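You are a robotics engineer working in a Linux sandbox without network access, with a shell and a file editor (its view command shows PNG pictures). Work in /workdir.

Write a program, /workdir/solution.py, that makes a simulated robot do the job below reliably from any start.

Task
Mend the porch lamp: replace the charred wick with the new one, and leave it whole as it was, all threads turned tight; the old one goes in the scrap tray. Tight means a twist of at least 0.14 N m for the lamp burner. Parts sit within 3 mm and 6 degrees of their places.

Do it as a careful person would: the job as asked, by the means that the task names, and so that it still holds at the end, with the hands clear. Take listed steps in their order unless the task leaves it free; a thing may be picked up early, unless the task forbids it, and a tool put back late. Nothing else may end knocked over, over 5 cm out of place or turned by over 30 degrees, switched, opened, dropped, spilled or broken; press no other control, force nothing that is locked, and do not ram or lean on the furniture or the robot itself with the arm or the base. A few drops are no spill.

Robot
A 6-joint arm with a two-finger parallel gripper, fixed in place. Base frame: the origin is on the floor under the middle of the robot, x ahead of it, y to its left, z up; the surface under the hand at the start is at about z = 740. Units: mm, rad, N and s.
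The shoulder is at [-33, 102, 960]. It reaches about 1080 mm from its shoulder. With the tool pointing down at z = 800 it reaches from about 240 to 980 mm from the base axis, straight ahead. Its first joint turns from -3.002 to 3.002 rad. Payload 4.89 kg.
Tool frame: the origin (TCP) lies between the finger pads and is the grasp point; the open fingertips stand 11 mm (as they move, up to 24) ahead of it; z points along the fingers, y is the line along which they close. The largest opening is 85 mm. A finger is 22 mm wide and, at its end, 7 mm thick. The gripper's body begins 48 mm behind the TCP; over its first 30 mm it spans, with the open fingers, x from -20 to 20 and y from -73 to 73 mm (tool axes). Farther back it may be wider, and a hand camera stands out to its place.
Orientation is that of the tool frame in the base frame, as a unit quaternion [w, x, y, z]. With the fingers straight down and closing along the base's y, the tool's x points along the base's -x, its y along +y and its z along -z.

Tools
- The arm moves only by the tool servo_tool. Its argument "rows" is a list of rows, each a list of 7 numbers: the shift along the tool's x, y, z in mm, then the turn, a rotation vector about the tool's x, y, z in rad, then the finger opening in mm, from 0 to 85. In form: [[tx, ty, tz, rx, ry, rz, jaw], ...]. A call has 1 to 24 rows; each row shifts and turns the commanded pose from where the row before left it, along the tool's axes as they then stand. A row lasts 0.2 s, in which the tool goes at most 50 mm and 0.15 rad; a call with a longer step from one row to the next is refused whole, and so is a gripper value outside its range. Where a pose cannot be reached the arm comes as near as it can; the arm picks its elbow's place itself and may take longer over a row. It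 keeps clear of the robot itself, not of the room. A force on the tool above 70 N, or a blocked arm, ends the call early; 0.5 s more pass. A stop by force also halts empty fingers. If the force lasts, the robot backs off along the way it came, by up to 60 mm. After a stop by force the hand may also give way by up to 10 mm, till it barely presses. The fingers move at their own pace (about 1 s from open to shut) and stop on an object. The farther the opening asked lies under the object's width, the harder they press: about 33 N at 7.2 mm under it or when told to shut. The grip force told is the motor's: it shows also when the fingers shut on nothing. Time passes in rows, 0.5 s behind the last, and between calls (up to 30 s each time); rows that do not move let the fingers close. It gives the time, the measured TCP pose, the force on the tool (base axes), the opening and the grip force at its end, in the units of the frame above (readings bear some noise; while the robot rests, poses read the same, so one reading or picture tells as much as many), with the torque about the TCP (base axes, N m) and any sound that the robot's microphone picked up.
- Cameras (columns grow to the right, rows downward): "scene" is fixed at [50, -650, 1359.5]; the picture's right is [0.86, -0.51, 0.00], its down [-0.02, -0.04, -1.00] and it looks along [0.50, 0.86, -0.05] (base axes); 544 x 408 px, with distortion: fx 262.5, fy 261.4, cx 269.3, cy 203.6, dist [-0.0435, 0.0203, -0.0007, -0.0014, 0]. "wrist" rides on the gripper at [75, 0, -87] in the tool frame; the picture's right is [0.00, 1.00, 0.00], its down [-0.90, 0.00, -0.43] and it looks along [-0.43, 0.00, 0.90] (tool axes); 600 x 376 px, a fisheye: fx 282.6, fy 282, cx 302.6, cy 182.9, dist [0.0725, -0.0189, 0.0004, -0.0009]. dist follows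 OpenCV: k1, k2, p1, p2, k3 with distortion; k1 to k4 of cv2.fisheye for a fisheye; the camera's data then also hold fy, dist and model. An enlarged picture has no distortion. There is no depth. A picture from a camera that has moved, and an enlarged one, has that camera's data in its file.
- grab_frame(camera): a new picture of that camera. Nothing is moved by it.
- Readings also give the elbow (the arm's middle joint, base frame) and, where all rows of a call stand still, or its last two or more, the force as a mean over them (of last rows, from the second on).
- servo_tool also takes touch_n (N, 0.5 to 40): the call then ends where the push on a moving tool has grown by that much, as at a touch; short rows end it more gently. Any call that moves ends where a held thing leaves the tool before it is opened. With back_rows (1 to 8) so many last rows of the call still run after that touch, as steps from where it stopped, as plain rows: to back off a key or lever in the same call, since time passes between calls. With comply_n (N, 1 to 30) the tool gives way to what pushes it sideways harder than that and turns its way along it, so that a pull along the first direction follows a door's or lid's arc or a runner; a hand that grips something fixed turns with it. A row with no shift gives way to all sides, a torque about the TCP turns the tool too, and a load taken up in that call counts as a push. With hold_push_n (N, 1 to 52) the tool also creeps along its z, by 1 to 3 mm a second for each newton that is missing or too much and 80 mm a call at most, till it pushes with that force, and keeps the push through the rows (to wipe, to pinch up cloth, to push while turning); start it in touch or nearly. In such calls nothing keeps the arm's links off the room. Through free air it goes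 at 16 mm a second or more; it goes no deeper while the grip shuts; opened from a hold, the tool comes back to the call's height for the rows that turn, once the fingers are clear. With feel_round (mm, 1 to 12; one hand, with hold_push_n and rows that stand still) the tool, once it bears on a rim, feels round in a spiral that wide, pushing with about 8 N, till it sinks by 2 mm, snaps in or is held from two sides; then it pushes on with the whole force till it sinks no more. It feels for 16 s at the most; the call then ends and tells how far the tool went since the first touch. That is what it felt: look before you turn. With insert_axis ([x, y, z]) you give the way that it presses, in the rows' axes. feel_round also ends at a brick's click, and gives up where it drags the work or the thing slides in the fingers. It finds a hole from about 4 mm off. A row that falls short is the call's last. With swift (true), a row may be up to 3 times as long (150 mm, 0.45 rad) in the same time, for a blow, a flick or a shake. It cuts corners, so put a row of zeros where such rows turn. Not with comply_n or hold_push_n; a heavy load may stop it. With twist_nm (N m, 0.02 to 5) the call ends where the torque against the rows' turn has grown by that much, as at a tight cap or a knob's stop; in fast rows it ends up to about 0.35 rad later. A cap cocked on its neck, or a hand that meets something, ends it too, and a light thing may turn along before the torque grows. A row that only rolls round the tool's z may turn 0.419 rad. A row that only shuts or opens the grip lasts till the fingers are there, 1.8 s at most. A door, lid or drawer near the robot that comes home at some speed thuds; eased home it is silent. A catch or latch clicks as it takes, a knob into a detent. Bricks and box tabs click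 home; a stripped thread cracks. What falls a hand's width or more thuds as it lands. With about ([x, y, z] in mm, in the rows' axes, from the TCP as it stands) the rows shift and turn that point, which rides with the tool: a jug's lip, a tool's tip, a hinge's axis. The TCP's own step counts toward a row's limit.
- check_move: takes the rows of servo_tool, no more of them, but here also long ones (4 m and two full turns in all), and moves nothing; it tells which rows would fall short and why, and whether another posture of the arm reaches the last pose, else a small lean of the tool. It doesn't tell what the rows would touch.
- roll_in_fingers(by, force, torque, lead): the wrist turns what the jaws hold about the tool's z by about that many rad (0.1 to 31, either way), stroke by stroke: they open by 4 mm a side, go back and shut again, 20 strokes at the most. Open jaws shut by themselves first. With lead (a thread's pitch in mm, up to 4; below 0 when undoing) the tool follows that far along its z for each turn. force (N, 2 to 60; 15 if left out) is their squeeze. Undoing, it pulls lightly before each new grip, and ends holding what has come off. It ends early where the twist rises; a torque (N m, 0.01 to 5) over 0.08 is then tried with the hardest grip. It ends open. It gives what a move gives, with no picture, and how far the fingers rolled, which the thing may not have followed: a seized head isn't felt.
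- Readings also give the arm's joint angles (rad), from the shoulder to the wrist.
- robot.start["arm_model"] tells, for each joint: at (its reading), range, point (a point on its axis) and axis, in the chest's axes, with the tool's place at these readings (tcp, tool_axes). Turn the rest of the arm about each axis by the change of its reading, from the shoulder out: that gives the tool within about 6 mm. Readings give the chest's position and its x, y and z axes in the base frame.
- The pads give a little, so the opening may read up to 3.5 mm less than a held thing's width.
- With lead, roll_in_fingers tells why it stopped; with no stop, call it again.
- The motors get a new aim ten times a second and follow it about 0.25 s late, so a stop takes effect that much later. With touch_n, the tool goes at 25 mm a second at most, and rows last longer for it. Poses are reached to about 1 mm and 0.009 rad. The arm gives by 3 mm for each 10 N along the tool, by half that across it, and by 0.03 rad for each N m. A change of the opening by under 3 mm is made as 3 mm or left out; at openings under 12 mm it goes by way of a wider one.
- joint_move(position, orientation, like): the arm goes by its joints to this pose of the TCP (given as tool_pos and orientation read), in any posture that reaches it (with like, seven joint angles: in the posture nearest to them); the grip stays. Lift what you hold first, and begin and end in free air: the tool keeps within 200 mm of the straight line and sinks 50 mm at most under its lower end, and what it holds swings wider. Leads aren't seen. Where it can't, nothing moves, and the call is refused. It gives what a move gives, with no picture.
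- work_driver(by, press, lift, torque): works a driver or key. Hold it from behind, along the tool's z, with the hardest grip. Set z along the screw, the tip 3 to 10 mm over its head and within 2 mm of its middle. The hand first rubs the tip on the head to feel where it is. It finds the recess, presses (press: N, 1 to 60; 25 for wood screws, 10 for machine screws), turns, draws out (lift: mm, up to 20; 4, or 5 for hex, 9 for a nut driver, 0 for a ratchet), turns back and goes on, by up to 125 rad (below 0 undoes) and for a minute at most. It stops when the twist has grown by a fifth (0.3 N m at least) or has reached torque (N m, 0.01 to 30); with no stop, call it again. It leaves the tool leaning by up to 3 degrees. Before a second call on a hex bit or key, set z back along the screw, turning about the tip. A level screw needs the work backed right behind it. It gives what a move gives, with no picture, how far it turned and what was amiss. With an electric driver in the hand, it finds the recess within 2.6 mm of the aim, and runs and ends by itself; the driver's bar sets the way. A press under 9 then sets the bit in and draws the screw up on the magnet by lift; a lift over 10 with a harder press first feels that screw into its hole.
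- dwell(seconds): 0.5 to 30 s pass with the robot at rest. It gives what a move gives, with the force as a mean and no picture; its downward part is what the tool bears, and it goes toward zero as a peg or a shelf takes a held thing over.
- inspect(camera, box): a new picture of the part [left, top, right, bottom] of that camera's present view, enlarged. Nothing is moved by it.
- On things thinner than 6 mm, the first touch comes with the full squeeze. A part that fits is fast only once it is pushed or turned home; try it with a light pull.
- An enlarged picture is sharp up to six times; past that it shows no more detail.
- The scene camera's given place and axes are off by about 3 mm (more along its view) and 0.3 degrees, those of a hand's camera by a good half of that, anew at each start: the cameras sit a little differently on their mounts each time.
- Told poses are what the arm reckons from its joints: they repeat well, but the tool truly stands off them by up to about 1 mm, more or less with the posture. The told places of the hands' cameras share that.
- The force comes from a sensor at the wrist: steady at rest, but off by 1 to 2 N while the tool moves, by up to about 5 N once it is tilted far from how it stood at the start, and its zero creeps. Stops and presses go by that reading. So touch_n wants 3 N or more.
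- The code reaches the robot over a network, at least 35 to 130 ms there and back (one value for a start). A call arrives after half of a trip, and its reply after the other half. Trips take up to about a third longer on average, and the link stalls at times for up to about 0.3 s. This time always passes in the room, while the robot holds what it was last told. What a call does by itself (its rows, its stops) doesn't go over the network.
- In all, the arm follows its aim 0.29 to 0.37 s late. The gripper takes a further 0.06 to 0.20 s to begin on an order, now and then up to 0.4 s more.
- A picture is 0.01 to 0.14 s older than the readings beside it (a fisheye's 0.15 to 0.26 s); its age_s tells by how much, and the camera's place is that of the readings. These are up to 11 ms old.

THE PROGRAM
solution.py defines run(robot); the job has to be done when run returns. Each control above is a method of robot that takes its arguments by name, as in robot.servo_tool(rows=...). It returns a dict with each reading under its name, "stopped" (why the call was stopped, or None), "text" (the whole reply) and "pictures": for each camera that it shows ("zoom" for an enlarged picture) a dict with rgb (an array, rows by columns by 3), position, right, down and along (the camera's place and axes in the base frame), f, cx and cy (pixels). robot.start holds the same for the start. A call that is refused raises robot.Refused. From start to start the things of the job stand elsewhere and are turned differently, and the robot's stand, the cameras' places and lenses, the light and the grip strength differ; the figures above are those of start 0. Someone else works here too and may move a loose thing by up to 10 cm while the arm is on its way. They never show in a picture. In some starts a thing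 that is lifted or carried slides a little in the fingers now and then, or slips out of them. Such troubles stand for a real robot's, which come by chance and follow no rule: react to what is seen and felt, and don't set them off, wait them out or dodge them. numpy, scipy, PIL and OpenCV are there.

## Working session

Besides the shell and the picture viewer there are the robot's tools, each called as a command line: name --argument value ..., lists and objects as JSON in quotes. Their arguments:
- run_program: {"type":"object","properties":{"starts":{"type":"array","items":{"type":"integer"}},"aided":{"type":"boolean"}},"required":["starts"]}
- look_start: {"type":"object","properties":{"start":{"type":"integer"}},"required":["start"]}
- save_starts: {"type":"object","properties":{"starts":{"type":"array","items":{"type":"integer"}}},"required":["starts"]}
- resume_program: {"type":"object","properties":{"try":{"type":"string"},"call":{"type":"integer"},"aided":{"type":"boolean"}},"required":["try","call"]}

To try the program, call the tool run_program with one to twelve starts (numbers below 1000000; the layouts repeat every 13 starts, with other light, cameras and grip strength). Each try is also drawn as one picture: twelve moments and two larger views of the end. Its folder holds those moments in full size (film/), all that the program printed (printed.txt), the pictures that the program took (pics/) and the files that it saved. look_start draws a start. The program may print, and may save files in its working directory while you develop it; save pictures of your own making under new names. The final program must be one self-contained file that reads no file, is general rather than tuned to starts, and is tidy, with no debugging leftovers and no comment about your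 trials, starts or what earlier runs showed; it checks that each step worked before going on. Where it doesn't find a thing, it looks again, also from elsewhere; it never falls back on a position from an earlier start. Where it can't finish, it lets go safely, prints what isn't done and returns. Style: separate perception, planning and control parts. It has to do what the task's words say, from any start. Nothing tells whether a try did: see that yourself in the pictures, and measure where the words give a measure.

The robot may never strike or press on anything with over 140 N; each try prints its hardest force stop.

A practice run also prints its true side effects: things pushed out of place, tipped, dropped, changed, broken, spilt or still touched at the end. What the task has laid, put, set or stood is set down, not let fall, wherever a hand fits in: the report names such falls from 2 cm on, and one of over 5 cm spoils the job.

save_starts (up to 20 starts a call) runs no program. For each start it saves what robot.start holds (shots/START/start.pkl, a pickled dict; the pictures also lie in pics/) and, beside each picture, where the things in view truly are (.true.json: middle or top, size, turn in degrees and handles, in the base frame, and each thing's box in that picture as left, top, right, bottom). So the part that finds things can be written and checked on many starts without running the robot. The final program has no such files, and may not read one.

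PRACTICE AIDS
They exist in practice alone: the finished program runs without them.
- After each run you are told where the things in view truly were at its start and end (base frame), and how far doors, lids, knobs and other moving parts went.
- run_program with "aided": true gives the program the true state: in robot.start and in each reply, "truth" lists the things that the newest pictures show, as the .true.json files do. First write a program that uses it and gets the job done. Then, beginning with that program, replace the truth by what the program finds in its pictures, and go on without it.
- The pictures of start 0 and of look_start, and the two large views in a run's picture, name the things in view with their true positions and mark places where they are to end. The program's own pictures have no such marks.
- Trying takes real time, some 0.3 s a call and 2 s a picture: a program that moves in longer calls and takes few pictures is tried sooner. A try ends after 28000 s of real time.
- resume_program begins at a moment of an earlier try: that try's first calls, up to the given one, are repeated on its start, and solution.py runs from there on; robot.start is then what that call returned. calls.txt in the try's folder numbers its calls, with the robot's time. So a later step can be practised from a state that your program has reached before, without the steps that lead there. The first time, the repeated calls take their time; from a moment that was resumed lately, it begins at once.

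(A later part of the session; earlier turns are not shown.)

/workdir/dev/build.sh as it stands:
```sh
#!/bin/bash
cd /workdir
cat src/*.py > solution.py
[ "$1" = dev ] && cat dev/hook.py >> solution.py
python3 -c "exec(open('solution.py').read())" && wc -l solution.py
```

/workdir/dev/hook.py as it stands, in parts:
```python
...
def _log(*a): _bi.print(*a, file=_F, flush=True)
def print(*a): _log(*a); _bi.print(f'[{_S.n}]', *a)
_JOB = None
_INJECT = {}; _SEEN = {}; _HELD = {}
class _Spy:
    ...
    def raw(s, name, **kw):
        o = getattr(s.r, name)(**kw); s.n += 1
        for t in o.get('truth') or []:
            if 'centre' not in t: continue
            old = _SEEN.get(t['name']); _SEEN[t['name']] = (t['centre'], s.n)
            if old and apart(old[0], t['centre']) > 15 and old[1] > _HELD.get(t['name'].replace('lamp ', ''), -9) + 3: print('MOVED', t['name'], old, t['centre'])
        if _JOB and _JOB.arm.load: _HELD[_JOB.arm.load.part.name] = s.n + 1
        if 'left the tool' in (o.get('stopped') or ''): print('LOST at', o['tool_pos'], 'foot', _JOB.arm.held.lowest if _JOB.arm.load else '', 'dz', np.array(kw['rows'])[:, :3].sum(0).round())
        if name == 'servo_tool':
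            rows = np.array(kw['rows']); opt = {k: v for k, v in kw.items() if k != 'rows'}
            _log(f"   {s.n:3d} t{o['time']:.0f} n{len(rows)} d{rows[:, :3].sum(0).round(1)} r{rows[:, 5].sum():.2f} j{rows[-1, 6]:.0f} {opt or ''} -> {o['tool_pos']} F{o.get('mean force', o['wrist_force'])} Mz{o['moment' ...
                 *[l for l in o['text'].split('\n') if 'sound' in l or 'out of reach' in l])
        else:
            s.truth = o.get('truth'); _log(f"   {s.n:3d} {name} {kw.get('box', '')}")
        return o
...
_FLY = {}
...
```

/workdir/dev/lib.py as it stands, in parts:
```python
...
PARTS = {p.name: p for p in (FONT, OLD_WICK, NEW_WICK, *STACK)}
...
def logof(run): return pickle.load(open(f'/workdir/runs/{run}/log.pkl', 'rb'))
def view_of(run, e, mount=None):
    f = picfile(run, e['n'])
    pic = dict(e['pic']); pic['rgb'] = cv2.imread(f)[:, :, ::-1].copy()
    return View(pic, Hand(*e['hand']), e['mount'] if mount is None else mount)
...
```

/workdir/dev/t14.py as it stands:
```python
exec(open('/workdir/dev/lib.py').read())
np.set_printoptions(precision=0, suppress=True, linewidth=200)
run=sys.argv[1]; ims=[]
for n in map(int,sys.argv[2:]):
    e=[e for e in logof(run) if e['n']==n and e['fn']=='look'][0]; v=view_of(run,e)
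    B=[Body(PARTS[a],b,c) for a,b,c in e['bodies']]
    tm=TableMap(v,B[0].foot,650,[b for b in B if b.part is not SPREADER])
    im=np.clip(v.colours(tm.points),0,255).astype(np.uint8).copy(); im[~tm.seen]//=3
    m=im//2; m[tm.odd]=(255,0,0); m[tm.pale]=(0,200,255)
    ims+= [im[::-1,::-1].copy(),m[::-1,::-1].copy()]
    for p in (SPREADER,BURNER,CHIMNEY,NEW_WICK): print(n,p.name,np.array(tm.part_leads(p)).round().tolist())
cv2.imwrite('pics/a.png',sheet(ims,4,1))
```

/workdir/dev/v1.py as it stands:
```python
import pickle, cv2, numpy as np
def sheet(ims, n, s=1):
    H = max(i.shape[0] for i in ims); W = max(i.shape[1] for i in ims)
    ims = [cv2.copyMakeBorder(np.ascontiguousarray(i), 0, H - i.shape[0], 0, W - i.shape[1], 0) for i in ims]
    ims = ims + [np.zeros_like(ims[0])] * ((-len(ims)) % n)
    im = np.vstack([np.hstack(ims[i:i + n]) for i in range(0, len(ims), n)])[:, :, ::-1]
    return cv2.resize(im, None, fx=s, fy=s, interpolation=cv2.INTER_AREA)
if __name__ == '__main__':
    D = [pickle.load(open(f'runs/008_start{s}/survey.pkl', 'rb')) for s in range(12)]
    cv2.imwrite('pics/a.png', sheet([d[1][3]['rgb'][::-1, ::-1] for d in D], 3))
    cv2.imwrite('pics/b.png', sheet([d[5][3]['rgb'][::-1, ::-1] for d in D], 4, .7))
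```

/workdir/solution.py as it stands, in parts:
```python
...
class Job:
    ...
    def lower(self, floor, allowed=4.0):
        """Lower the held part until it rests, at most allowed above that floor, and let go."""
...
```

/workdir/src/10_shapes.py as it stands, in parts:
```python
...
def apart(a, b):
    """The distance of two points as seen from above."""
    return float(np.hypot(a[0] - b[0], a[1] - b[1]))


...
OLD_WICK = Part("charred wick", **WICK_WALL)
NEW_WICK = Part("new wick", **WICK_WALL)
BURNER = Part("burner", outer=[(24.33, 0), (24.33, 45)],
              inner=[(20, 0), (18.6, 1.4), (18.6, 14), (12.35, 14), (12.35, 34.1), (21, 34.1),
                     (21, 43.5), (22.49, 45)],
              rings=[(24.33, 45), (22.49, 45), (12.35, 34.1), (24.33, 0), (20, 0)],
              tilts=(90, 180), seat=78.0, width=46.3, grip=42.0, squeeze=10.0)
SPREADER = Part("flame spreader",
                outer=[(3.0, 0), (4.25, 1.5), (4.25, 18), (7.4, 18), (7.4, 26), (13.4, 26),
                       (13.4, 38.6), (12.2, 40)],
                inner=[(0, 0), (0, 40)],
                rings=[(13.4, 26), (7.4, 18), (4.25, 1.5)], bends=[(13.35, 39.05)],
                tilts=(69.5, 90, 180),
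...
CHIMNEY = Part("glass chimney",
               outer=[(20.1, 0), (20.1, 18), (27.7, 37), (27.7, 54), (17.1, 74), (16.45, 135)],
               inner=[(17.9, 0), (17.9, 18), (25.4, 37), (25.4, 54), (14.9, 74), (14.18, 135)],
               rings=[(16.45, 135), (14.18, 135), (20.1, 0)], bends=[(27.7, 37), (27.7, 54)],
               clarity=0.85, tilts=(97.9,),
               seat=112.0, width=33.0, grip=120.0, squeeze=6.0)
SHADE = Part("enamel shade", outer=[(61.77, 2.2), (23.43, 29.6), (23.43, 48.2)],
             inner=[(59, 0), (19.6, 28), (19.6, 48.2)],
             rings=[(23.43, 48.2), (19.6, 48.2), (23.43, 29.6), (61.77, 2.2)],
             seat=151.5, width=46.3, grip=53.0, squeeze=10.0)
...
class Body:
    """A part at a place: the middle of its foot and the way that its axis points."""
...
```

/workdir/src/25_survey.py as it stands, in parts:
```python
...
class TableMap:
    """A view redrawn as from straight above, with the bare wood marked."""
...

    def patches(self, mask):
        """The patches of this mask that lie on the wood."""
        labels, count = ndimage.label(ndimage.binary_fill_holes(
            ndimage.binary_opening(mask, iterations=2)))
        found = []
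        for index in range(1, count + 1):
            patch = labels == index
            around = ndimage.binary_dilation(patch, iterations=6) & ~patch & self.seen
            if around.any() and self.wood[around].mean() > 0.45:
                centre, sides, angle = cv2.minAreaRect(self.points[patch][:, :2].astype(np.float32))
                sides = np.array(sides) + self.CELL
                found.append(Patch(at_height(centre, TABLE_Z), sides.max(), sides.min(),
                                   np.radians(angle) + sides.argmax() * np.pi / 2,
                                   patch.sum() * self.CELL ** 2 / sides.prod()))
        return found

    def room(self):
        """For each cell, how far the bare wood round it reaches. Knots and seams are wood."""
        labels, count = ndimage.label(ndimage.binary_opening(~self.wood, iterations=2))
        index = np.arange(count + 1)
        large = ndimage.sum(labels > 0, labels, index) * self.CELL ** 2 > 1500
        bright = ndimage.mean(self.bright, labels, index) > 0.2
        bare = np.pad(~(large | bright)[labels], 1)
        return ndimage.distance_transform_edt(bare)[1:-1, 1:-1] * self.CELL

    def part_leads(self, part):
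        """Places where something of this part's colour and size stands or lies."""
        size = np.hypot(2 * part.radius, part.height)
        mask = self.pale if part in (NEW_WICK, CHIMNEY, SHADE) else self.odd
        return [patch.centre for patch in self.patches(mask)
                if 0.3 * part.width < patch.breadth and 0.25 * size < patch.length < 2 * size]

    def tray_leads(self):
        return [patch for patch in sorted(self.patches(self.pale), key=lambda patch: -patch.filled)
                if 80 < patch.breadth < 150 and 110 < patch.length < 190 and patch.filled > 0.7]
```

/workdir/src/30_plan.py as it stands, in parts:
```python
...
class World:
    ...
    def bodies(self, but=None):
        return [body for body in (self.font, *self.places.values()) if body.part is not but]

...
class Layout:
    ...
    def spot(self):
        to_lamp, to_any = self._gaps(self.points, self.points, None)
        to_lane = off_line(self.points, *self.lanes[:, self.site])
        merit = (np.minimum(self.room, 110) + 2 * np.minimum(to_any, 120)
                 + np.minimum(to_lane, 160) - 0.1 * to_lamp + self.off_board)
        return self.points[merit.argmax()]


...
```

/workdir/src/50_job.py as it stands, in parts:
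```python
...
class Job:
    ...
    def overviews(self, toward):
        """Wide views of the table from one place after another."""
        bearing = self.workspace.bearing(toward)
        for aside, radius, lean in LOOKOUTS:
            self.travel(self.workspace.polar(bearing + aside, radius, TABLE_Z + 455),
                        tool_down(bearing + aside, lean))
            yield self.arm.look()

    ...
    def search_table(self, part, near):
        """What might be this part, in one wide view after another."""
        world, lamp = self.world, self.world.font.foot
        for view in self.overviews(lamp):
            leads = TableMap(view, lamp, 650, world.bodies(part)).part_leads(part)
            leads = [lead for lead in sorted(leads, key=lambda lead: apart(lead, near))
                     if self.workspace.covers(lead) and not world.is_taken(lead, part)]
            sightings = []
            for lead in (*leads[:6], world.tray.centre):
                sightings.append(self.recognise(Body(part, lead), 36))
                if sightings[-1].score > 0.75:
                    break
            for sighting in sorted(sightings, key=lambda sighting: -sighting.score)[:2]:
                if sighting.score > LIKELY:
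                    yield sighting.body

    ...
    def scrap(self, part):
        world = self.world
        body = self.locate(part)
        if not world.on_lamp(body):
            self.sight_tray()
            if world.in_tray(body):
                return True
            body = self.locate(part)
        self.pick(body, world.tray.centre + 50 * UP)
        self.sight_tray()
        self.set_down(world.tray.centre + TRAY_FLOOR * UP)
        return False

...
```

View /workdir/pics/a.png

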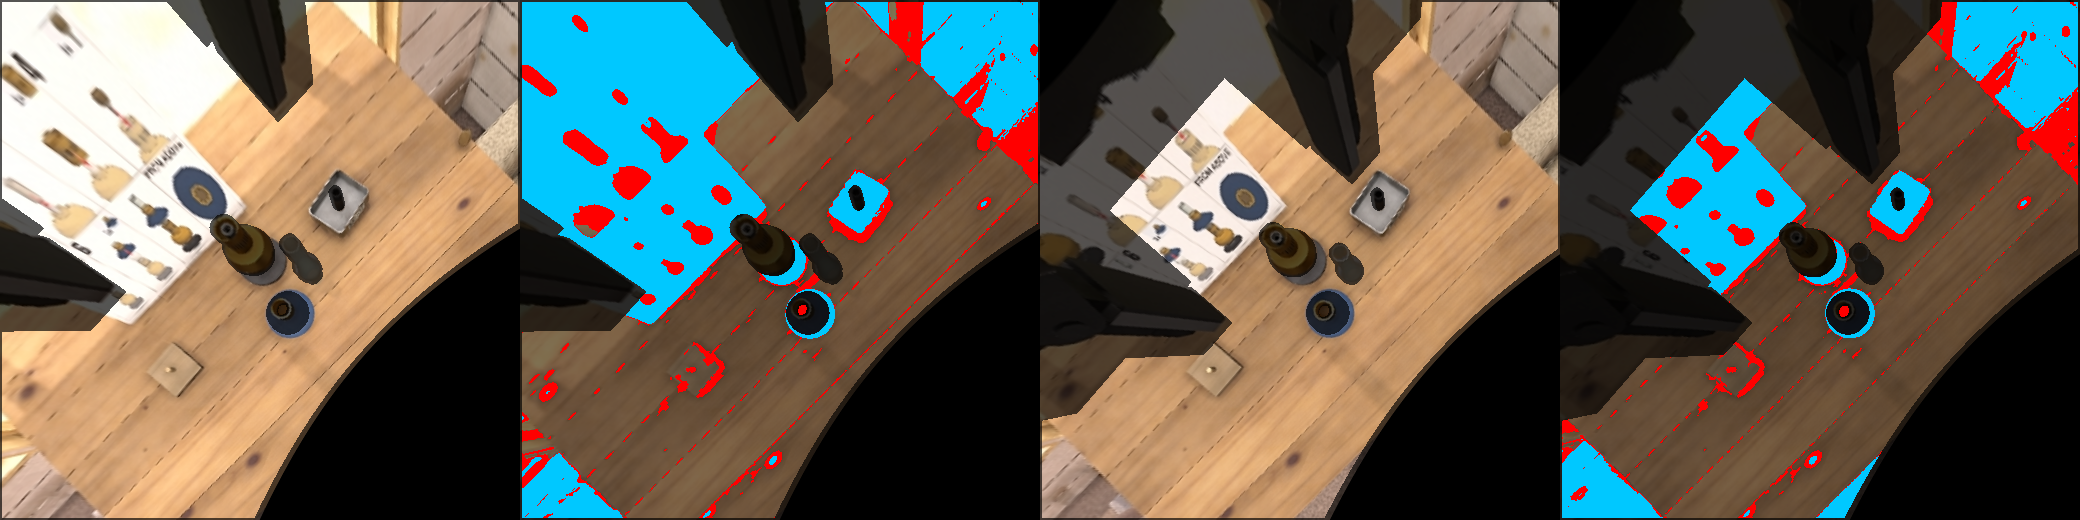

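```bash
cd /workdir && python3 - <<'EOF'
def sub(p, old, new):
    s=open(p).read(); assert old in s, (p, old); open(p,'w').write(s.replace(old,new))
sub('src/25_survey.py','''    def patches(self, mask):
        """The patches of this mask that lie on the wood."""
''','''    def patches(self, mask, on_wood):
        """The patches of this mask that have at least this share of wood round them."""
''')
sub('src/25_survey.py','self.wood[around].mean() > 0.45:','self.wood[around].mean() > on_wood:')
sub('src/25_survey.py','''        mask = self.pale if part in (NEW_WICK, CHIMNEY, SHADE) else self.odd
        return [patch.centre for patch in self.patches(mask)
''','''        mask = self.pale if part in (NEW_WICK, CHIMNEY, SHADE) else self.odd
        mask = mask & ~self.expanses(mask, 1.5 * part.radius + 15)
        return [patch.centre for patch in self.patches(mask, 0.3)
''')
sub('src/25_survey.py','''    def room(self):
''','''    def expanses(self, mask, radius):
        """What a disc of this radius fits into: the floor, say, but not a thing on the edge."""
        cores = ndimage.distance_transform_edt(mask) * self.CELL > radius
        if not cores.any():
            return cores
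        return ndimage.distance_transform_edt(~cores) * self.CELL < radius + 4

    def room(self):
''')
sub('src/25_survey.py','''        return [patch for patch in sorted(self.patches(self.pale), key=lambda patch: -patch.filled)
''','''        patches = sorted(self.patches(self.pale, 0.45), key=lambda patch: -patch.filled)
        return [patch for patch in patches
''')
sub('src/50_job.py','''        world, lamp = self.world, self.world.font.foot
        for view in self.overviews(lamp):
            leads = TableMap(view, lamp, 650, world.bodies(part)).part_leads(part)
''','''        world = self.world
        for view in self.overviews(near):
            leads = TableMap(view, world.font.foot, 650, world.bodies(part)).part_leads(part)
''')
EOF
python3 dev/t14.py 029_start220 385 420 | grep spreader; cat dev/t12.py
```

```text
385 flame spreader [[-37.0, 781.0, 740.0], [-43.0, 1027.0, 740.0], [43.0, 709.0, 740.0], [61.0, 671.0, 740.0], [93.0, 622.0, 740.0], [157.0, 1226.0, 740.0], [198.0, 1244.0, 740.0], [228.0, 896.0, 740.0], [263.0, 1186.0, 740.0], [277.0, 849.0, 740.0], [300.0, 861.0, 740.0], [307.0, 1185.0, 740.0], [320.0, 826.0, 740.0], [403.0, 554.0, 740.0], [416.0, 579.0, 740.0], [448.0, 959.0, 740.0], [530.0, 535.0, 740.0], [654.0, 1114.0, 740.0], [713.0, 655.0, 740.0], [734.0, 96.0, 740.0], [830.0, -31.0, 740.0], [884.0, 99.0, 740.0], [1232.0, 485.0, 740.0]]
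420 flame spreader [[-37.0, 781.0, 740.0], [-40.0, 1032.0, 740.0], [61.0, 672.0, 740.0], [94.0, 623.0, 740.0], [118.0, 1244.0, 740.0], [142.0, 1200.0, 740.0], [175.0, 1239.0, 740.0], [227.0, 900.0, 740.0], [276.0, 852.0, 740.0], [318.0, 827.0, 740.0], [378.0, 809.0, 740.0], [466.0, 546.0, 740.0], [527.0, 540.0, 740.0], [736.0, 96.0, 740.0], [842.0, -29.0, 740.0], [883.0, 97.0, 740.0], [1161.0, 315.0, 740.0]]
exec(open('/workdir/dev/lib.py').read())
np.set_printoptions(precision=0,suppress=True,linewidth=200)
ims=[]
for s in range(12):
    D=pickle.load(open(f'runs/008_start{s}/survey.pkl','rb')); st=pickle.load(open(f'shots/{s}/start.pkl','rb'))
    T={t['name']:t for d in D for t in d[4]}; F=at_height(T['lamp font']['centre'],740)
    n,p,R,pic,_=D[1]; v=View(pic,Hand(p,R,85),np.zeros(3)); tm=TableMap(v,F,650); W=World(F); ws=Workspace(st)
    W.note(Body(NEW_WICK,at_height(T['new wick']['centre'],740)))
    L=Layout(tm,W,ws)
    im=np.clip(v.colours(tm.points),0,255).astype(np.uint8).copy(); im[~tm.seen]=0
    def px(q): return (int((q[1]-tm.points[0,0,1])/2.5),int((q[0]-tm.points[0,0,0])/2.5))
    cv2.line(im,px(L.lanes[0,L.site]),px(L.lanes[1,L.site]),(255,0,255),2); cv2.circle(im,px(L.points[L.site]),5,(255,0,255),-1)
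    out=[]
    for part in STACK[::-1]:
        q=L.spot(); W.places[part]=Body(part,q); cv2.circle(im,px(q),int(part.radius/2.5),(0,255,0),2); out.append((int(apart(q,ws.shoulder)),round(ws.bearing(q),2)))
    cv2.circle(im,px(W.places[NEW_WICK].foot),8,(255,0,0),1)
    print(s,out,int(L.radius[L.site]))
    ims.append(im[40:400,40:400][::-1,::-1].copy())
cv2.imwrite('pics/a.png',sheet(ims,4))
```

```bash
cd /workdir && python3 - <<'EOF'
def sub(p, old, new):
    s=open(p).read(); assert old in s, (p, old); open(p,'w').write(s.replace(old,new))
sub('src/50_job.py','''        world = self.world
        for view in self.overviews(near):
            leads = TableMap(view, world.font.foot, 650, world.bodies(part)).part_leads(part)
''','''        world, lamp = self.world, self.world.font.foot
        for view in self.overviews(lamp):
            leads = TableMap(view, lamp, 650, world.bodies(part)).part_leads(part)
''')
EOF
python3 dev/t12.py; cp pics/a.png pics/b.png
```

```text
0 [(572, 1.22), (519, 0.84), (718, 1.39), (667, 1.58)] 550
1 [(691, 0.79), (573, 1.02), (594, 1.28), (698, 1.42)] 544
2 [(701, 0.7), (753, 0.46), (597, 0.45), (671, 0.27)] 577
3 [(638, 0.84), (567, 0.55), (549, 1.13), (757, 0.09)] 546
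4 [(680, 0.61), (687, 0.34), (544, 0.41), (658, 0.88)] 540
5 [(574, 0.66), (624, 0.37), (753, 0.6), (727, 0.2)] 538
6 [(637, 0.73), (643, 1.04), (601, 1.28), (670, 1.46)] 548
7 [(620, 1.08), (593, 0.74), (672, 1.36), (758, 0.28)] 545
8 [(673, 0.59), (744, 0.35), (589, 0.32), (652, 1.34)] 542
9 [(687, 0.76), (630, 1.05), (687, 1.27), (753, 1.43)] 580
10 [(676, 0.68), (692, 0.41), (544, 0.47), (668, 0.96)] 540
11 [(591, 0.83), (578, 1.48), (747, 1.5), (669, 1.68)] 553
```

View /workdir/pics/b.png

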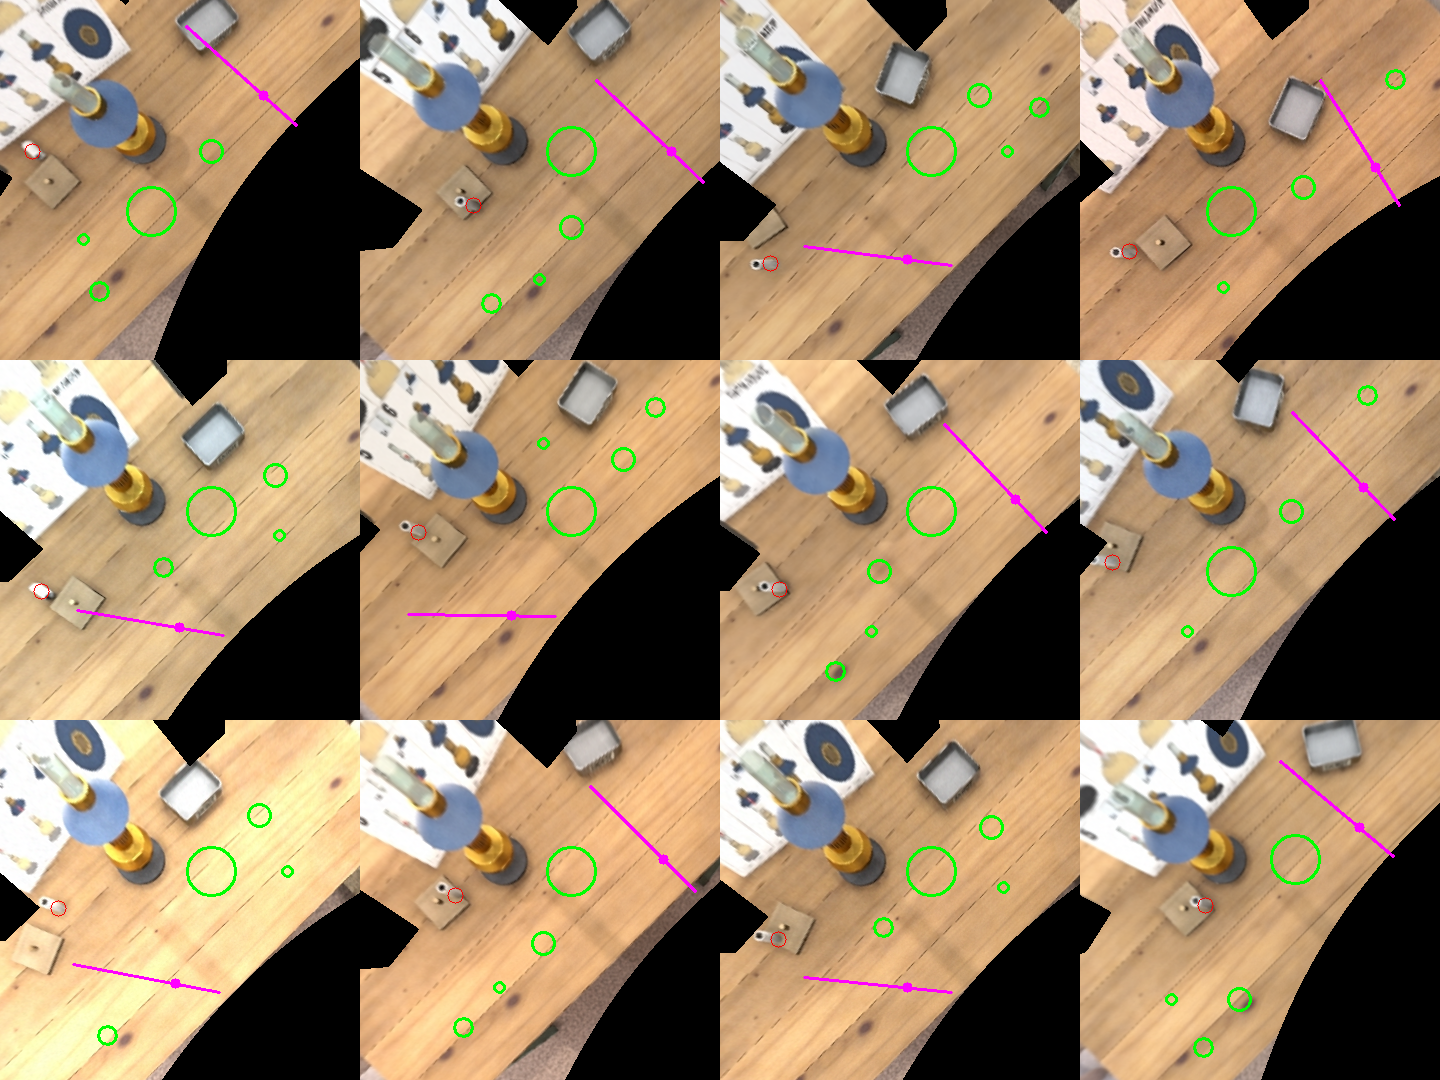

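```bash
cd /workdir && sed -i 's/merit = (np.minimum(self.room, 110) + 2 \* np.minimum(to_any, 120)/merit = (np.minimum(self.room, 150) + 2 * np.minimum(to_any, 120)/' src/30_plan.py && python3 dev/t12.py && cat > dev/t19.py <<'EOF'
exec(open('/workdir/dev/lib.py').read())
import os
# every wide view: is each loose part's true place among the leads?
NAMES={'new wick':NEW_WICK,'flame spreader':SPREADER,'lamp burner':BURNER,'glass chimney':CHIMNEY,'enamel shade':SHADE,'charred wick':OLD_WICK}
hit={}
for d in sys.argv[1:]:
    run=os.path.basename(d)
    if not os.path.exists(d+'/log.pkl'): continue
    for e in logof(run):
        if e['fn']!='look' or not e['bodies'] or e['hand'][0][2]<1150: continue
        v=view_of(run,e); B=[Body(PARTS[a],b,c) for a,b,c in e['bodies']]
        for t in e['truth'] or []:
            p=NAMES.get(t['name'])
            if not p or t['centre'][2]>812 or (p is OLD_WICK and t['centre'][0]>700): continue
            leads=TableMap(v,B[0].foot,650,[b for b in B if b.part is not p]).part_leads(p)
            dist=min([apart(l,t['centre']) for l in leads]+[999])
            hit.setdefault(p.name,[]).append((int(dist),len(leads)))
            if dist>36: print(run,e['n'],p.name,t['centre'],t['tilt'],int(dist))
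for k,x in hit.items(): x=np.array(x); print(k,len(x),'found',(x[:,0]<=36).sum(),'leads',x[:,1].mean().round(1))
EOF
python3 dev/t19.py runs/022* runs/024* runs/025* runs/027* runs/028* runs/029_start21* | tail -40
```

```text
0 [(591, 1.28), (754, 1.43), (668, 0.25), (533, 0.79)] 550
1 [(635, 0.83), (688, 1.41), (567, 1.12), (732, 0.31)] 544
2 [(659, 0.69), (740, 0.45), (678, 0.26), (597, 0.42)] 577
3 [(595, 0.85), (757, 0.09), (540, 0.54), (653, 1.43)] 546
4 [(607, 0.72), (633, 0.42), (718, 0.24), (673, 1.36)] 540
5 [(575, 0.57), (624, 0.26), (683, 1.52), (739, 0.13)] 538
6 [(607, 1.05), (594, 0.73), (749, 0.26), (756, 1.53)] 548
7 [(597, 1.12), (558, 0.72), (680, 1.38), (758, 0.28)] 545
8 [(598, 0.74), (659, 0.46), (738, 0.28), (662, 1.34)] 542
9 [(645, 0.76), (626, 1.06), (687, 1.27), (753, 1.43)] 580
10 [(650, 0.66), (649, 0.37), (703, 1.44), (751, 0.21)] 540
11 [(563, 0.83), (617, 1.51), (756, 1.58), (730, 0.17)] 553
025_start112 255 glass chimney [769.0, 243.0, 807.0] 0 65
029_start218 74 enamel shade [636.0, 494.0, 770.0] 5 54
new wick 85 found 85 leads 12.3
glass chimney 8 found 7 leads 10.9
enamel shade 8 found 7 leads 6.0
flame spreader 6 found 6 leads 21.3
burner 4 found 4 leads 20.2
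charred wick 1 found 1 leads 24.0
```

```bash
cd /workdir && sh dev/build.sh dev
```

```text
1678 solution.py
```

run_program --starts '[220,221,222,223,224,225,226,227,228,229,230,231]' --aided true

```text
start 220: the program ran to its end; ended at 746 s after 411 calls; force stops 0; side effects: none; picture: runs/030_start220/film.png
truly, at the start (base frame, mm): lamp font middle [595.0, 608.0, 798.0], turned -70.0 degrees; new wick middle [265.0, 759.0, 751.0], turned -40.0 degrees; glass chimney middle [595.0, 608.0, 920.0], turned -70.0 degrees; enamel shade middle [595.0, 608.0, 916.0], turned -70.0 degrees; lamp burner middle [595.0, 608.0, 841.0], turned -70.0 degrees; scrap tray inside top [730.0, 409.0, 744.0], turned -34.0 degrees
truly, at the end (base frame, mm): lamp font middle [595.0, 608.0, 798.0], turned -70.0 degrees; flame spreader middle [595.0, 608.0, 858.0], turned -69.0 degrees; glass chimney middle [596.0, 607.0, 920.0], turned -67.0 degrees; enamel shade middle [596.0, 607.0, 916.0], turned -70.0 degrees; lamp burner middle [595.0, 608.0, 841.0], turned -90.0 degrees; charred wick middle [733.0, 411.0, 765.0], turned -87.0 degrees; scrap tray inside top [730.0, 409.0, 744.0], turned -34.0 degrees
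[344] SLIDE? flame spreader tool [-0.21 -0.13 55.78] moved [-0.03  0.    4.12] swing 0.001 sup 0.95
[411] The lamp is mended.

start 221: the program ran to its end; ended at 803 s after 458 calls; force stops 0; side effects: none; picture: runs/030_start221/film.png
truly, at the start (base frame, mm): lamp font middle [437.0, 567.0, 798.0], turned 22.0 degrees; new wick middle [407.0, 835.0, 751.0], turned 136.0 degrees; glass chimney middle [437.0, 567.0, 920.0], turned 22.0 degrees; enamel shade middle [437.0, 567.0, 916.0], turned 22.0 degrees; lamp burner middle [437.0, 567.0, 841.0], turned 22.0 degrees; scrap tray inside top [726.0, 400.0, 744.0], turned -50.0 degrees
truly, at the end (base frame, mm): lamp font middle [437.0, 568.0, 798.0], turned 20.0 degrees; flame spreader middle [437.0, 567.0, 858.0], turned 177.0 degrees; glass chimney middle [436.0, 568.0, 920.0], turned 21.0 degrees; enamel shade middle [436.0, 568.0, 916.0], turned 22.0 degrees; lamp burner middle [437.0, 568.0, 841.0], turned 0.0 degrees; charred wick middle [728.0, 400.0, 765.0], turned -4.0 degrees; scrap tray inside top [726.0, 400.0, 744.0], turned -50.0 degrees
[83] LOST at [639.0, 334.8, 923.0] foot 872.5320600413997 dz [ -39. -507.   -3.]
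[84] Setback: the flame spreader slipped out of the fingers.
[156] SLIDE? burner tool [ 0.06  0.3  52.65] moved [0.09 0.36 9.25] swing 0.007 sup 0.95
[336] LOST at [549.2, 314.5, 816.6] foot 778.870922296785 dz [105.  26. -11.]
[337] Setback: the flame spreader slipped out of the fingers.
[417] SLIDE? glass chimney tool [  1.28   0.61 126.47] moved [0.87 0.52 6.52] swing 0.006 sup 0.81
[458] The lamp is mended.

start 222: the program ran to its end; ended at 656 s after 384 calls; force stops 0; side effects: none; picture: runs/030_start222/film.png
truly, at the start (base frame, mm): lamp font middle [578.0, 670.0, 798.0], turned -39.0 degrees; new wick middle [413.0, 737.0, 770.0], turned 143.0 degrees; glass chimney middle [578.0, 670.0, 920.0], turned -39.0 degrees; enamel shade middle [578.0, 670.0, 916.0], turned -39.0 degrees; lamp burner middle [578.0, 670.0, 841.0], turned -39.0 degrees; scrap tray inside top [838.0, 421.0, 744.0], turned -49.0 degrees
truly, at the end (base frame, mm): lamp font middle [578.0, 670.0, 798.0], turned -39.0 degrees; flame spreader middle [578.0, 671.0, 858.0], turned -39.0 degrees; glass chimney middle [578.0, 669.0, 920.0], turned -39.0 degrees; enamel shade middle [578.0, 669.0, 916.0], turned -38.0 degrees; lamp burner middle [578.0, 670.0, 841.0], turned -59.0 degrees; charred wick middle [841.0, 423.0, 765.0], turned -62.0 degrees; scrap tray inside top [838.0, 421.0, 744.0], turned -49.0 degrees
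[384] The lamp is mended.

start 223: the program ran to its end; ended at 710 s after 383 calls; force stops 0; side effects: none; picture: runs/030_start223/film.png
truly, at the start (base frame, mm): lamp font middle [627.0, 632.0, 798.0], turned -31.0 degrees; new wick middle [319.0, 856.0, 761.0], turned -68.0 degrees; glass chimney middle [627.0, 632.0, 920.0], turned -31.0 degrees; enamel shade middle [627.0, 632.0, 916.0], turned -31.0 degrees; lamp burner middle [627.0, 632.0, 841.0], turned -31.0 degrees; scrap tray inside top [785.0, 519.0, 744.0], turned -21.0 degrees
truly, at the end (base frame, mm): lamp font middle [627.0, 632.0, 798.0], turned -32.0 degrees; flame spreader middle [627.0, 631.0, 858.0], turned -32.0 degrees; glass chimney middle [628.0, 631.0, 920.0], turned -30.0 degrees; enamel shade middle [628.0, 631.0, 916.0], turned -34.0 degrees; lamp burner middle [627.0, 632.0, 841.0], turned -50.0 degrees; charred wick middle [789.0, 521.0, 765.0], turned -43.0 degrees; scrap tray inside top [785.0, 519.0, 744.0], turned -21.0 degrees
truly, parts that move: cake box left side turns from 90 (shut) to 0 (open) degrees: 0 at the start, 0 to 0 on the way, 0 at the end
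[95] SLIDE? flame spreader tool [-1.21  0.21 56.27] moved [-0.49 -0.11  4.82] swing 0.002 sup 0.89
[383] The lamp is mended.

start 224: the program ran to its end; ended at 702 s after 383 calls; force stops 0; side effects: none; picture: runs/030_start224/film.png
truly, at the start (base frame, mm): lamp font middle [664.0, 507.0, 798.0], turned 11.0 degrees; new wick middle [386.0, 732.0, 761.0], turned 93.0 degrees; glass chimney middle [664.0, 507.0, 920.0], turned 11.0 degrees; enamel shade middle [664.0, 507.0, 916.0], turned 11.0 degrees; lamp burner middle [664.0, 507.0, 841.0], turned 11.0 degrees; charred wick middle [664.0, 507.0, 839.0], turned 11.0 degrees; scrap tray inside top [734.0, 311.0, 744.0], turned -24.0 degrees
truly, at the end (base frame, mm): lamp font middle [664.0, 507.0, 798.0], turned 9.0 degrees; flame spreader middle [664.0, 507.0, 858.0], turned 11.0 degrees; glass chimney middle [665.0, 507.0, 920.0], turned 10.0 degrees; enamel shade middle [665.0, 507.0, 916.0], turned 11.0 degrees; lamp burner middle [664.0, 507.0, 841.0], turned -17.0 degrees; charred wick middle [738.0, 311.0, 765.0], turned -5.0 degrees; scrap tray inside top [734.0, 311.0, 744.0], turned -24.0 degrees
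[243] SLIDE? burner tool [ 0.01  0.05 47.92] moved [ 0.18 -0.01  5.82] swing 0.003 sup 0.95
[383] The lamp is mended.

start 225: the program ran to its end; ended at 743 s after 425 calls; force stops 0; side effects: none; picture: runs/030_start225/film.png
truly, at the start (base frame, mm): lamp font middle [648.0, 569.0, 798.0], turned -60.0 degrees; new wick middle [418.0, 814.0, 751.0], turned 147.0 degrees; glass chimney middle [648.0, 569.0, 920.0], turned -60.0 degrees; enamel shade middle [648.0, 569.0, 916.0], turned -60.0 degrees; lamp burner middle [648.0, 569.0, 841.0], turned -60.0 degrees; scrap tray inside top [800.0, 381.0, 744.0], turned -47.0 degrees
truly, at the end (base frame, mm): lamp font middle [647.0, 570.0, 798.0], turned -59.0 degrees; flame spreader middle [647.0, 569.0, 858.0], turned -58.0 degrees; glass chimney middle [648.0, 570.0, 920.0], turned -61.0 degrees; enamel shade middle [648.0, 570.0, 916.0], turned -59.0 degrees; lamp burner middle [647.0, 570.0, 841.0], turned -83.0 degrees; charred wick middle [803.0, 383.0, 765.0], turned -75.0 degrees; scrap tray inside top [800.0, 381.0, 744.0], turned -47.0 degrees
[192] MOVED new wick ([418.0, 814.0, 751.0], 191) [478.0, 778.0, 751.0]
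[193] MOVED new wick ([478.0, 778.0, 751.0], 192) [498.0, 768.0, 751.0]
[425] The lamp is mended.

start 226: the program ran to its end; ended at 660 s after 387 calls; force stops 0; side effects: none; picture: runs/030_start226/film.png
truly, at the start (base frame, mm): lamp font middle [543.0, 533.0, 798.0], turned -105.0 degrees; new wick middle [462.0, 736.0, 770.0], turned 33.0 degrees; glass chimney middle [543.0, 533.0, 920.0], turned -105.0 degrees; enamel shade middle [543.0, 533.0, 916.0], turned -105.0 degrees; lamp burner middle [543.0, 533.0, 841.0], turned -105.0 degrees; scrap tray inside top [797.0, 316.0, 744.0], turned -33.0 degrees
truly, at the end (base frame, mm): lamp font middle [543.0, 533.0, 798.0], turned -105.0 degrees; flame spreader middle [543.0, 532.0, 858.0], turned -105.0 degrees; glass chimney middle [544.0, 532.0, 920.0], turned -105.0 degrees; enamel shade middle [544.0, 532.0, 916.0], turned -106.0 degrees; lamp burner middle [543.0, 533.0, 841.0], turned -128.0 degrees; charred wick middle [800.0, 318.0, 765.0], turned -130.0 degrees; scrap tray inside top [797.0, 316.0, 744.0], turned -33.0 degrees
truly, parts that move: cake box left lid wing turns from 90 (shut) to 0 (open) degrees: 0 at the start, 0 to 0 on the way, 0 at the end
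[387] The lamp is mended.

start 227: the program ran to its end; ended at 650 s after 379 calls; force stops 0; side effects: none; picture: runs/030_start227/film.png
truly, at the start (base frame, mm): lamp font middle [564.0, 606.0, 798.0], turned -59.0 degrees; new wick middle [341.0, 808.0, 770.0], turned -150.0 degrees; glass chimney middle [564.0, 606.0, 920.0], turned -59.0 degrees; enamel shade middle [564.0, 606.0, 916.0], turned -59.0 degrees; lamp burner middle [564.0, 606.0, 841.0], turned -59.0 degrees; scrap tray inside top [790.0, 467.0, 744.0], turned -53.0 degrees
truly, at the end (base frame, mm): lamp font middle [563.0, 607.0, 798.0], turned -60.0 degrees; flame spreader middle [564.0, 607.0, 858.0], turned -65.0 degrees; glass chimney middle [564.0, 608.0, 920.0], turned -58.0 degrees; enamel shade middle [564.0, 608.0, 916.0], turned -61.0 degrees; lamp burner middle [563.0, 607.0, 841.0], turned -79.0 degrees; charred wick middle [793.0, 467.0, 765.0], turned -76.0 degrees; scrap tray inside top [790.0, 467.0, 744.0], turned -53.0 degrees
[153] SLIDE? burner tool [ 0.1  -0.11 46.98] moved [-0.09 -0.2   3.8 ] swing 0.008 sup 0.94
[331] SLIDE? glass chimney tool [  0.     0.07 124.24] moved [-0.57  1.07  4.39] swing 0.008 sup 0.81
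[344] MOVED enamel shade ([565.0, 385.0, 764.0], 343) [606.0, 436.0, 764.0]
[379] The lamp is mended.

start 228: the program ran to its end; ended at 665 s after 379 calls; force stops 0; side effects: none; picture: runs/030_start228/film.png
truly, at the start (base frame, mm): lamp font middle [530.0, 578.0, 798.0], turned -51.0 degrees; new wick middle [373.0, 847.0, 770.0], turned -67.0 degrees; glass chimney middle [530.0, 578.0, 920.0], turned -51.0 degrees; enamel shade middle [530.0, 578.0, 916.0], turned -51.0 degrees; lamp burner middle [530.0, 578.0, 841.0], turned -51.0 degrees; scrap tray inside top [774.0, 477.0, 744.0], turned -15.0 degrees
truly, at the end (base frame, mm): lamp font middle [529.0, 578.0, 798.0], turned -50.0 degrees; flame spreader middle [529.0, 578.0, 858.0], turned -51.0 degrees; glass chimney middle [528.0, 578.0, 920.0], turned -51.0 degrees; enamel shade middle [528.0, 578.0, 916.0], turned -50.0 degrees; lamp burner middle [529.0, 578.0, 841.0], turned -90.0 degrees; charred wick middle [776.0, 478.0, 765.0], turned -66.0 degrees; scrap tray inside top [774.0, 477.0, 744.0], turned -15.0 degrees
[379] The lamp is mended.

start 229: the program ran to its end; ended at 665 s after 388 calls; force stops 0; side effects: none; picture: runs/030_start229/film.png
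truly, at the start (base frame, mm): lamp font middle [650.0, 555.0, 798.0], turned -42.0 degrees; new wick middle [528.0, 758.0, 761.0], turned -20.0 degrees; flame spreader middle [650.0, 555.0, 858.0], turned -42.0 degrees; glass chimney middle [650.0, 555.0, 920.0], turned -42.0 degrees; enamel shade middle [650.0, 555.0, 916.0], turned -42.0 degrees; lamp burner middle [650.0, 555.0, 841.0], turned -42.0 degrees; charred wick middle [650.0, 555.0, 839.0], turned -42.0 degrees; scrap tray inside top [812.0, 424.0, 744.0], turned -43.0 degrees
truly, at the end (base frame, mm): lamp font middle [650.0, 555.0, 798.0], turned -42.0 degrees; flame spreader middle [650.0, 555.0, 858.0], turned -39.0 degrees; glass chimney middle [651.0, 554.0, 920.0], turned -41.0 degrees; enamel shade middle [651.0, 554.0, 916.0], turned -43.0 degrees; lamp burner middle [650.0, 555.0, 841.0], turned -60.0 degrees; charred wick middle [815.0, 425.0, 765.0], turned -56.0 degrees; scrap tray inside top [812.0, 424.0, 744.0], turned -43.0 degrees
[388] The lamp is mended.

start 230: the program ran to its end; ended at 667 s after 371 calls; force stops 0; side effects: none; picture: runs/030_start230/film.png
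truly, at the start (base frame, mm): lamp font middle [586.0, 656.0, 798.0], turned -34.0 degrees; new wick middle [498.0, 766.0, 770.0], turned 14.0 degrees; glass chimney middle [586.0, 656.0, 920.0], turned -34.0 degrees; enamel shade middle [586.0, 656.0, 916.0], turned -34.0 degrees; lamp burner middle [586.0, 656.0, 841.0], turned -34.0 degrees; charred wick middle [586.0, 656.0, 839.0], turned -34.0 degrees; scrap tray inside top [871.0, 432.0, 744.0], turned -57.0 degrees
truly, at the end (base frame, mm): lamp font middle [585.0, 656.0, 798.0], turned -34.0 degrees; flame spreader middle [586.0, 655.0, 858.0], turned -34.0 degrees; glass chimney middle [586.0, 657.0, 920.0], turned -34.0 degrees; enamel shade middle [586.0, 657.0, 915.0], turned -39.0 degrees; lamp burner middle [585.0, 656.0, 841.0], turned -53.0 degrees; charred wick middle [874.0, 432.0, 765.0], turned -58.0 degrees; scrap tray inside top [871.0, 432.0, 744.0], turned -57.0 degrees
truly, parts that move: cake box left side turns from 90 (shut) to 0 (open) degrees: 0 at the start, 0 to 0 on the way, 0 at the end
[371] The lamp is mended.

start 231: the program ran to its end; ended at 657 s after 379 calls; force stops 0; side effects: none; picture: runs/030_start231/film.png
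truly, at the start (base frame, mm): lamp font middle [615.0, 607.0, 798.0], turned -25.0 degrees; new wick middle [417.0, 811.0, 770.0], turned 22.0 degrees; glass chimney middle [615.0, 607.0, 920.0], turned -25.0 degrees; enamel shade middle [615.0, 607.0, 916.0], turned -25.0 degrees; lamp burner middle [615.0, 607.0, 841.0], turned -25.0 degrees; scrap tray inside top [822.0, 383.0, 744.0], turned -46.0 degrees
truly, at the end (base frame, mm): lamp font middle [615.0, 607.0, 798.0], turned -26.0 degrees; flame spreader middle [615.0, 607.0, 858.0], turned -24.0 degrees; glass chimney middle [615.0, 607.0, 920.0], turned -24.0 degrees; enamel shade middle [615.0, 607.0, 916.0], turned -25.0 degrees; lamp burner middle [615.0, 607.0, 841.0], turned -46.0 degrees; charred wick middle [824.0, 384.0, 765.0], turned -46.0 degrees; scrap tray inside top [822.0, 383.0, 744.0], turned -46.0 degrees
[379] The lamp is mended.
```

```bash
cd /workdir && for r in runs/028* runs/030*; do echo -n "$(basename $r): "; awk '/^# tighten/{f=1} /^# put_on flame/{f=0} f' $r/log.txt | grep " n1 " | grep -o "Mz[-0-9.]*" | tr -d 'Mz' | tr '\n' ' '; echo; done; grep -h -o "sound.*" runs/02[5-9]*/log.txt runs/030*/log.txt | cut -c1-60 | sort | uniq -c; awk '/^# tighten/{f=1} /^# put_on flame/{f=0} f' runs/030_start228/log.txt | cut -c1-200 | grep -v "j64"
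```

```text
028_start206: 0.19 0.2 0.2 0.24 0.22 0.23 
028_start207: 0.17 0.2 0.21 0.24 0.24 0.25 0.24 
028_start208: 0.23 0.25 0.28 0.26 0.28 0.72 
028_start209: 0.17 0.18 0.21 0.25 0.26 0.24 0.25 0.41 
028_start210: 0.2 0.22 0.24 0.25 0.25 0.26 0.72 
028_start211: 0.21 0.24 0.25 0.26 0.29 0.28 0.73 
028_start212: 0.26 0.26 0.26 0.27 0.66 
028_start213: 0.15 0.18 0.2 0.23 0.24 0.25 0.24 
028_start214: 0.21 0.23 0.23 0.24 0.51 
028_start215: 0.21 0.2 0.26 0.26 0.27 0.25 0.28 0.73 
028_start216: 0.14 0.16 0.22 0.22 0.23 0.23 0.31 
028_start217: 0.19 0.2 0.21 0.25 0.25 0.24 0.32 
030_start220: 0.16 0.2 0.21 0.24 0.25 0.27 0.26 0.59 
030_start221: 0.17 0.18 0.21 0.22 0.22 0.24 0.23 0.67 
030_start222: 0.19 0.2 0.2 0.23 0.22 0.24 0.5 
030_start223: 0.18 0.2 0.23 0.25 0.25 0.27 0.25 0.68 
030_start224: 0.17 0.2 0.21 0.24 0.25 0.25 0.25 0.56 
030_start225: 0.27 0.27 0.28 0.28 0.52 
030_start226: 0.15 0.18 0.19 0.23 0.23 0.23 0.24 0.22 
030_start227: 0.23 0.27 0.26 0.26 0.3 0.61 
030_start228: 0.12 0.14 0.16 0.2 0.22 0.22 0.22 0.33 
030_start229: 0.18 0.21 0.23 0.25 0.26 0.25 0.58 
030_start230: 0.15 0.18 0.18 0.21 0.22 0.24 0.24 0.61 
030_start231: 0.21 0.23 0.24 0.25 0.24 0.56 
# tighten burner
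   252 t429 n20 d[ 0.2 -0.4 12.8] r-2.42 j68  -> [528.3, 577.5, 894.2] F[-0.2, 0.7, -0.5] Mz-0.04 g69.3/0.0 
   253 t430 n2 d[ 0.3  0.2 -1.2] r0.00 j68  -> [528.2, 577.2, 896.2] F[-0.3, 0.7, 0.1] Mz-0.03 g69.3/0.0 
   254 t432 n7 d[ 0.1  0.  26.3] r0.00 j68 {'touch_n': 6.0} -> [528.5, 577.3, 869.2] F[0.6, 0.0, -0.7] Mz-0.01 g69.3/0.1 
   255 t433 n2 d[-0.  0. -0.] r-0.00 j68  -> [528.5, 577.3, 869.3] F[0.1, -0.1, -0.8] Mz-0.01 g69.3/0.1 
   256 t434 n3 d[0. 0. 0.] r0.00 j68  -> [528.5, 577.4, 869.3] F[0.3, 0.03, -0.86] Mz-0.01 g69.3/0.2 
   257 t436 n2 d[0. 0. 0.] r0.00 j36  -> [528.5, 577.4, 869.4] F[0.03, 0.08, -0.8] Mz-0.01 g48.0/39.5 
   258 t442 n24 d[0. 0. 0.] r2.62 j36 {'hold_push_n': 5.0, 'twist_nm': 0.1} -> [529.0, 577.7, 868.1] F[1.8, -0.6, 4.7] Mz0.01 g48.0/40.0 
   259 t447 n24 d[0. 0. 0.] r2.62 j36 {'hold_push_n': 5.0, 'twist_nm': 0.1} -> [528.5, 577.0, 867.0] F[-1.5, -2.8, 3.1] Mz0.01 g48.0/39.9 
   265 t458 n2 d[0. 0. 0.] r0.00 j36  -> [528.6, 577.3, 867.1] F[0.96, -0.04, -0.18] Mz-0.03 g47.5/39.8 
   266 t464 n24 d[0. 0. 0.] r2.62 j36 {'hold_push_n': 5.0, 'twist_nm': 0.1} -> [528.8, 577.6, 865.6] F[0.0, -0.4, 3.9] Mz0.02 g47.5/39.4 
   267 t470 n24 d[0. 0. 0.] r2.62 j36 {'hold_push_n': 5.0, 'twist_nm': 0.1} -> [528.8, 577.6, 864.6] F[-0.2, -1.3, 6.1] Mz0.0 g47.3/39.8 
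   273 t480 n2 d[0. 0. 0.] r0.00 j36  -> [528.8, 577.5, 864.2] F[-0.81, -0.21, -0.96] Mz-0.05 g48.8/39.5 
   274 t490 n24 d[0. 0. 0.] r2.62 j36 {'hold_push_n': 5.0, 'twist_nm': 0.1} -> [528.8, 577.6, 863.0] F[-1.0, 0.0, 6.1] Mz0.01 g48.8/39.9 
   275 t496 n24 d[0. 0. 0.] r2.62 j36 {'hold_push_n': 5.0, 'twist_nm': 0.1} -> [528.7, 577.4, 861.7] F[-0.4, 0.0, 3.6] Mz0.01 g48.8/39.2 
   281 t506 n2 d[0. 0. 0.] r0.00 j36  -> [528.6, 577.4, 861.7] F[0.26, 0.78, -1.11] Mz-0.02 g48.4/39.8 
   282 t512 n24 d[0. 0. 0.] r2.62 j36 {'hold_push_n': 5.0, 'twist_nm': 0.1} -> [528.9, 577.7, 860.5] F[1.5, 0.8, 4.7] Mz-0.01 g48.4/40.5 
   283 t514 n24 d[0. 0. 0.] r2.62 j36 {'hold_push_n': 5.0, 'twist_nm': 0.1} -> [528.9, 577.6, 860.2] F[-0.2, 0.6, 0.5] Mz-0.17 g48.4/40.2 stopped in row 7: the torque grew by the amount asked; the c
   284 t515 n1 d[0. 0. 0.] r0.04 j36  -> [528.9, 577.6, 860.2] F[0.4, -0.2, -0.3] Mz0.12 g48.4/39.7 
   285 t516 n1 d[0. 0. 0.] r0.04 j36  -> [528.9, 577.6, 860.2] F[1.0, 0.8, -0.8] Mz0.14 g48.4/40.0 
   286 t516 n1 d[0. 0. 0.] r0.04 j36  -> [528.9, 577.6, 860.2] F[0.1, 0.4, -0.7] Mz0.16 g48.4/40.1 
   287 t518 n1 d[0. 0. 0.] r0.04 j36  -> [528.9, 577.6, 860.2] F[0.5, -0.1, -0.4] Mz0.2 g48.4/39.6 
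   288 t518 n1 d[0. 0. 0.] r0.04 j36  -> [528.9, 577.6, 860.2] F[0.1, -0.2, 0.2] Mz0.22 g48.4/39.8 
   289 t519 n1 d[0. 0. 0.] r0.04 j36  -> [528.9, 577.6, 860.1] F[-0.1, 0.9, -0.4] Mz0.22 g48.4/39.7 
   290 t520 n1 d[0. 0. 0.] r0.04 j36  -> [528.9, 577.6, 860.1] F[-0.1, 0.8, -0.6] Mz0.22 g48.4/39.5 
   291 t521 n1 d[0. 0. 0.] r0.04 j36  -> [528.9, 577.6, 860.1] F[0.4, 0.5, -1.1] Mz0.33 g48.4/39.8 
```

```bash
cd /workdir && grep -c -i "sound\|thud\|heard" runs/029*/log.txt runs/029*/calls.txt runs/030_start221/log.txt runs/030_start221/calls.txt; grep -h -i "thud\|crack\|click" runs/0[0-3]*/log.txt runs/0[0-3]*/calls.txt runs/0[0-3]*/printed.txt | cut -c1-220 | head; sed -n 38,42p runs/029_start218/calls.txt | cut -c1-300; ls runs/029_start218
```

```text
runs/029_start218/log.txt:0
runs/029_start219/log.txt:0
runs/029_start220/log.txt:0
runs/029_start218/calls.txt:0
runs/029_start219/calls.txt:0
runs/029_start220/calls.txt:0
runs/030_start221/log.txt:0
runs/030_start221/calls.txt:0
38 63.8 s servo_tool
39 65.5 s servo_tool
40 66.9 s servo_tool
41 69.2 s servo_tool
42 70.5 s servo_tool
calls.txt
film
film.png
log.pkl
log.txt
pics
printed.txt
solution.py
```

```bash
cd /workdir && python3 - <<'EOF'
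p='dev/hook.py'; s=open(p).read()
s=s.replace('''        if name == 'servo_tool':
            rows = np.array(kw['rows']); opt''','''        extra = {k: v for k, v in o.items() if k not in s.start and k not in ('mean force', 'text', 'stopped', 'pictures', 'truth')}
        if extra: _log('EXTRA', s.n, str(extra)[:300])
        for l in o['text'].split('\\n'):
            key = ''.join(c for c in l if c.isalpha() or c == ' ')[:60]
            if key not in _LINES: _LINES.add(key); _log('NEWLINE', s.n, l[:300])
            if any(w in l.lower() for w in ('thud', 'crack', 'click', 'heard', 'sound', 'microph')): print('HEARD', l[:200])
        if name == 'servo_tool':
            rows = np.array(kw['rows']); opt''')
s=s.replace("_JOB = None\n","_JOB = None; _LINES = set()\n",1)
open(p,'w').write(s)
EOF
sh dev/build.sh dev && cat >> solution.py <<'EOF'
_FLY.update({'enamel shade': [.6]})
EOF
```

```text
1684 solution.py
```

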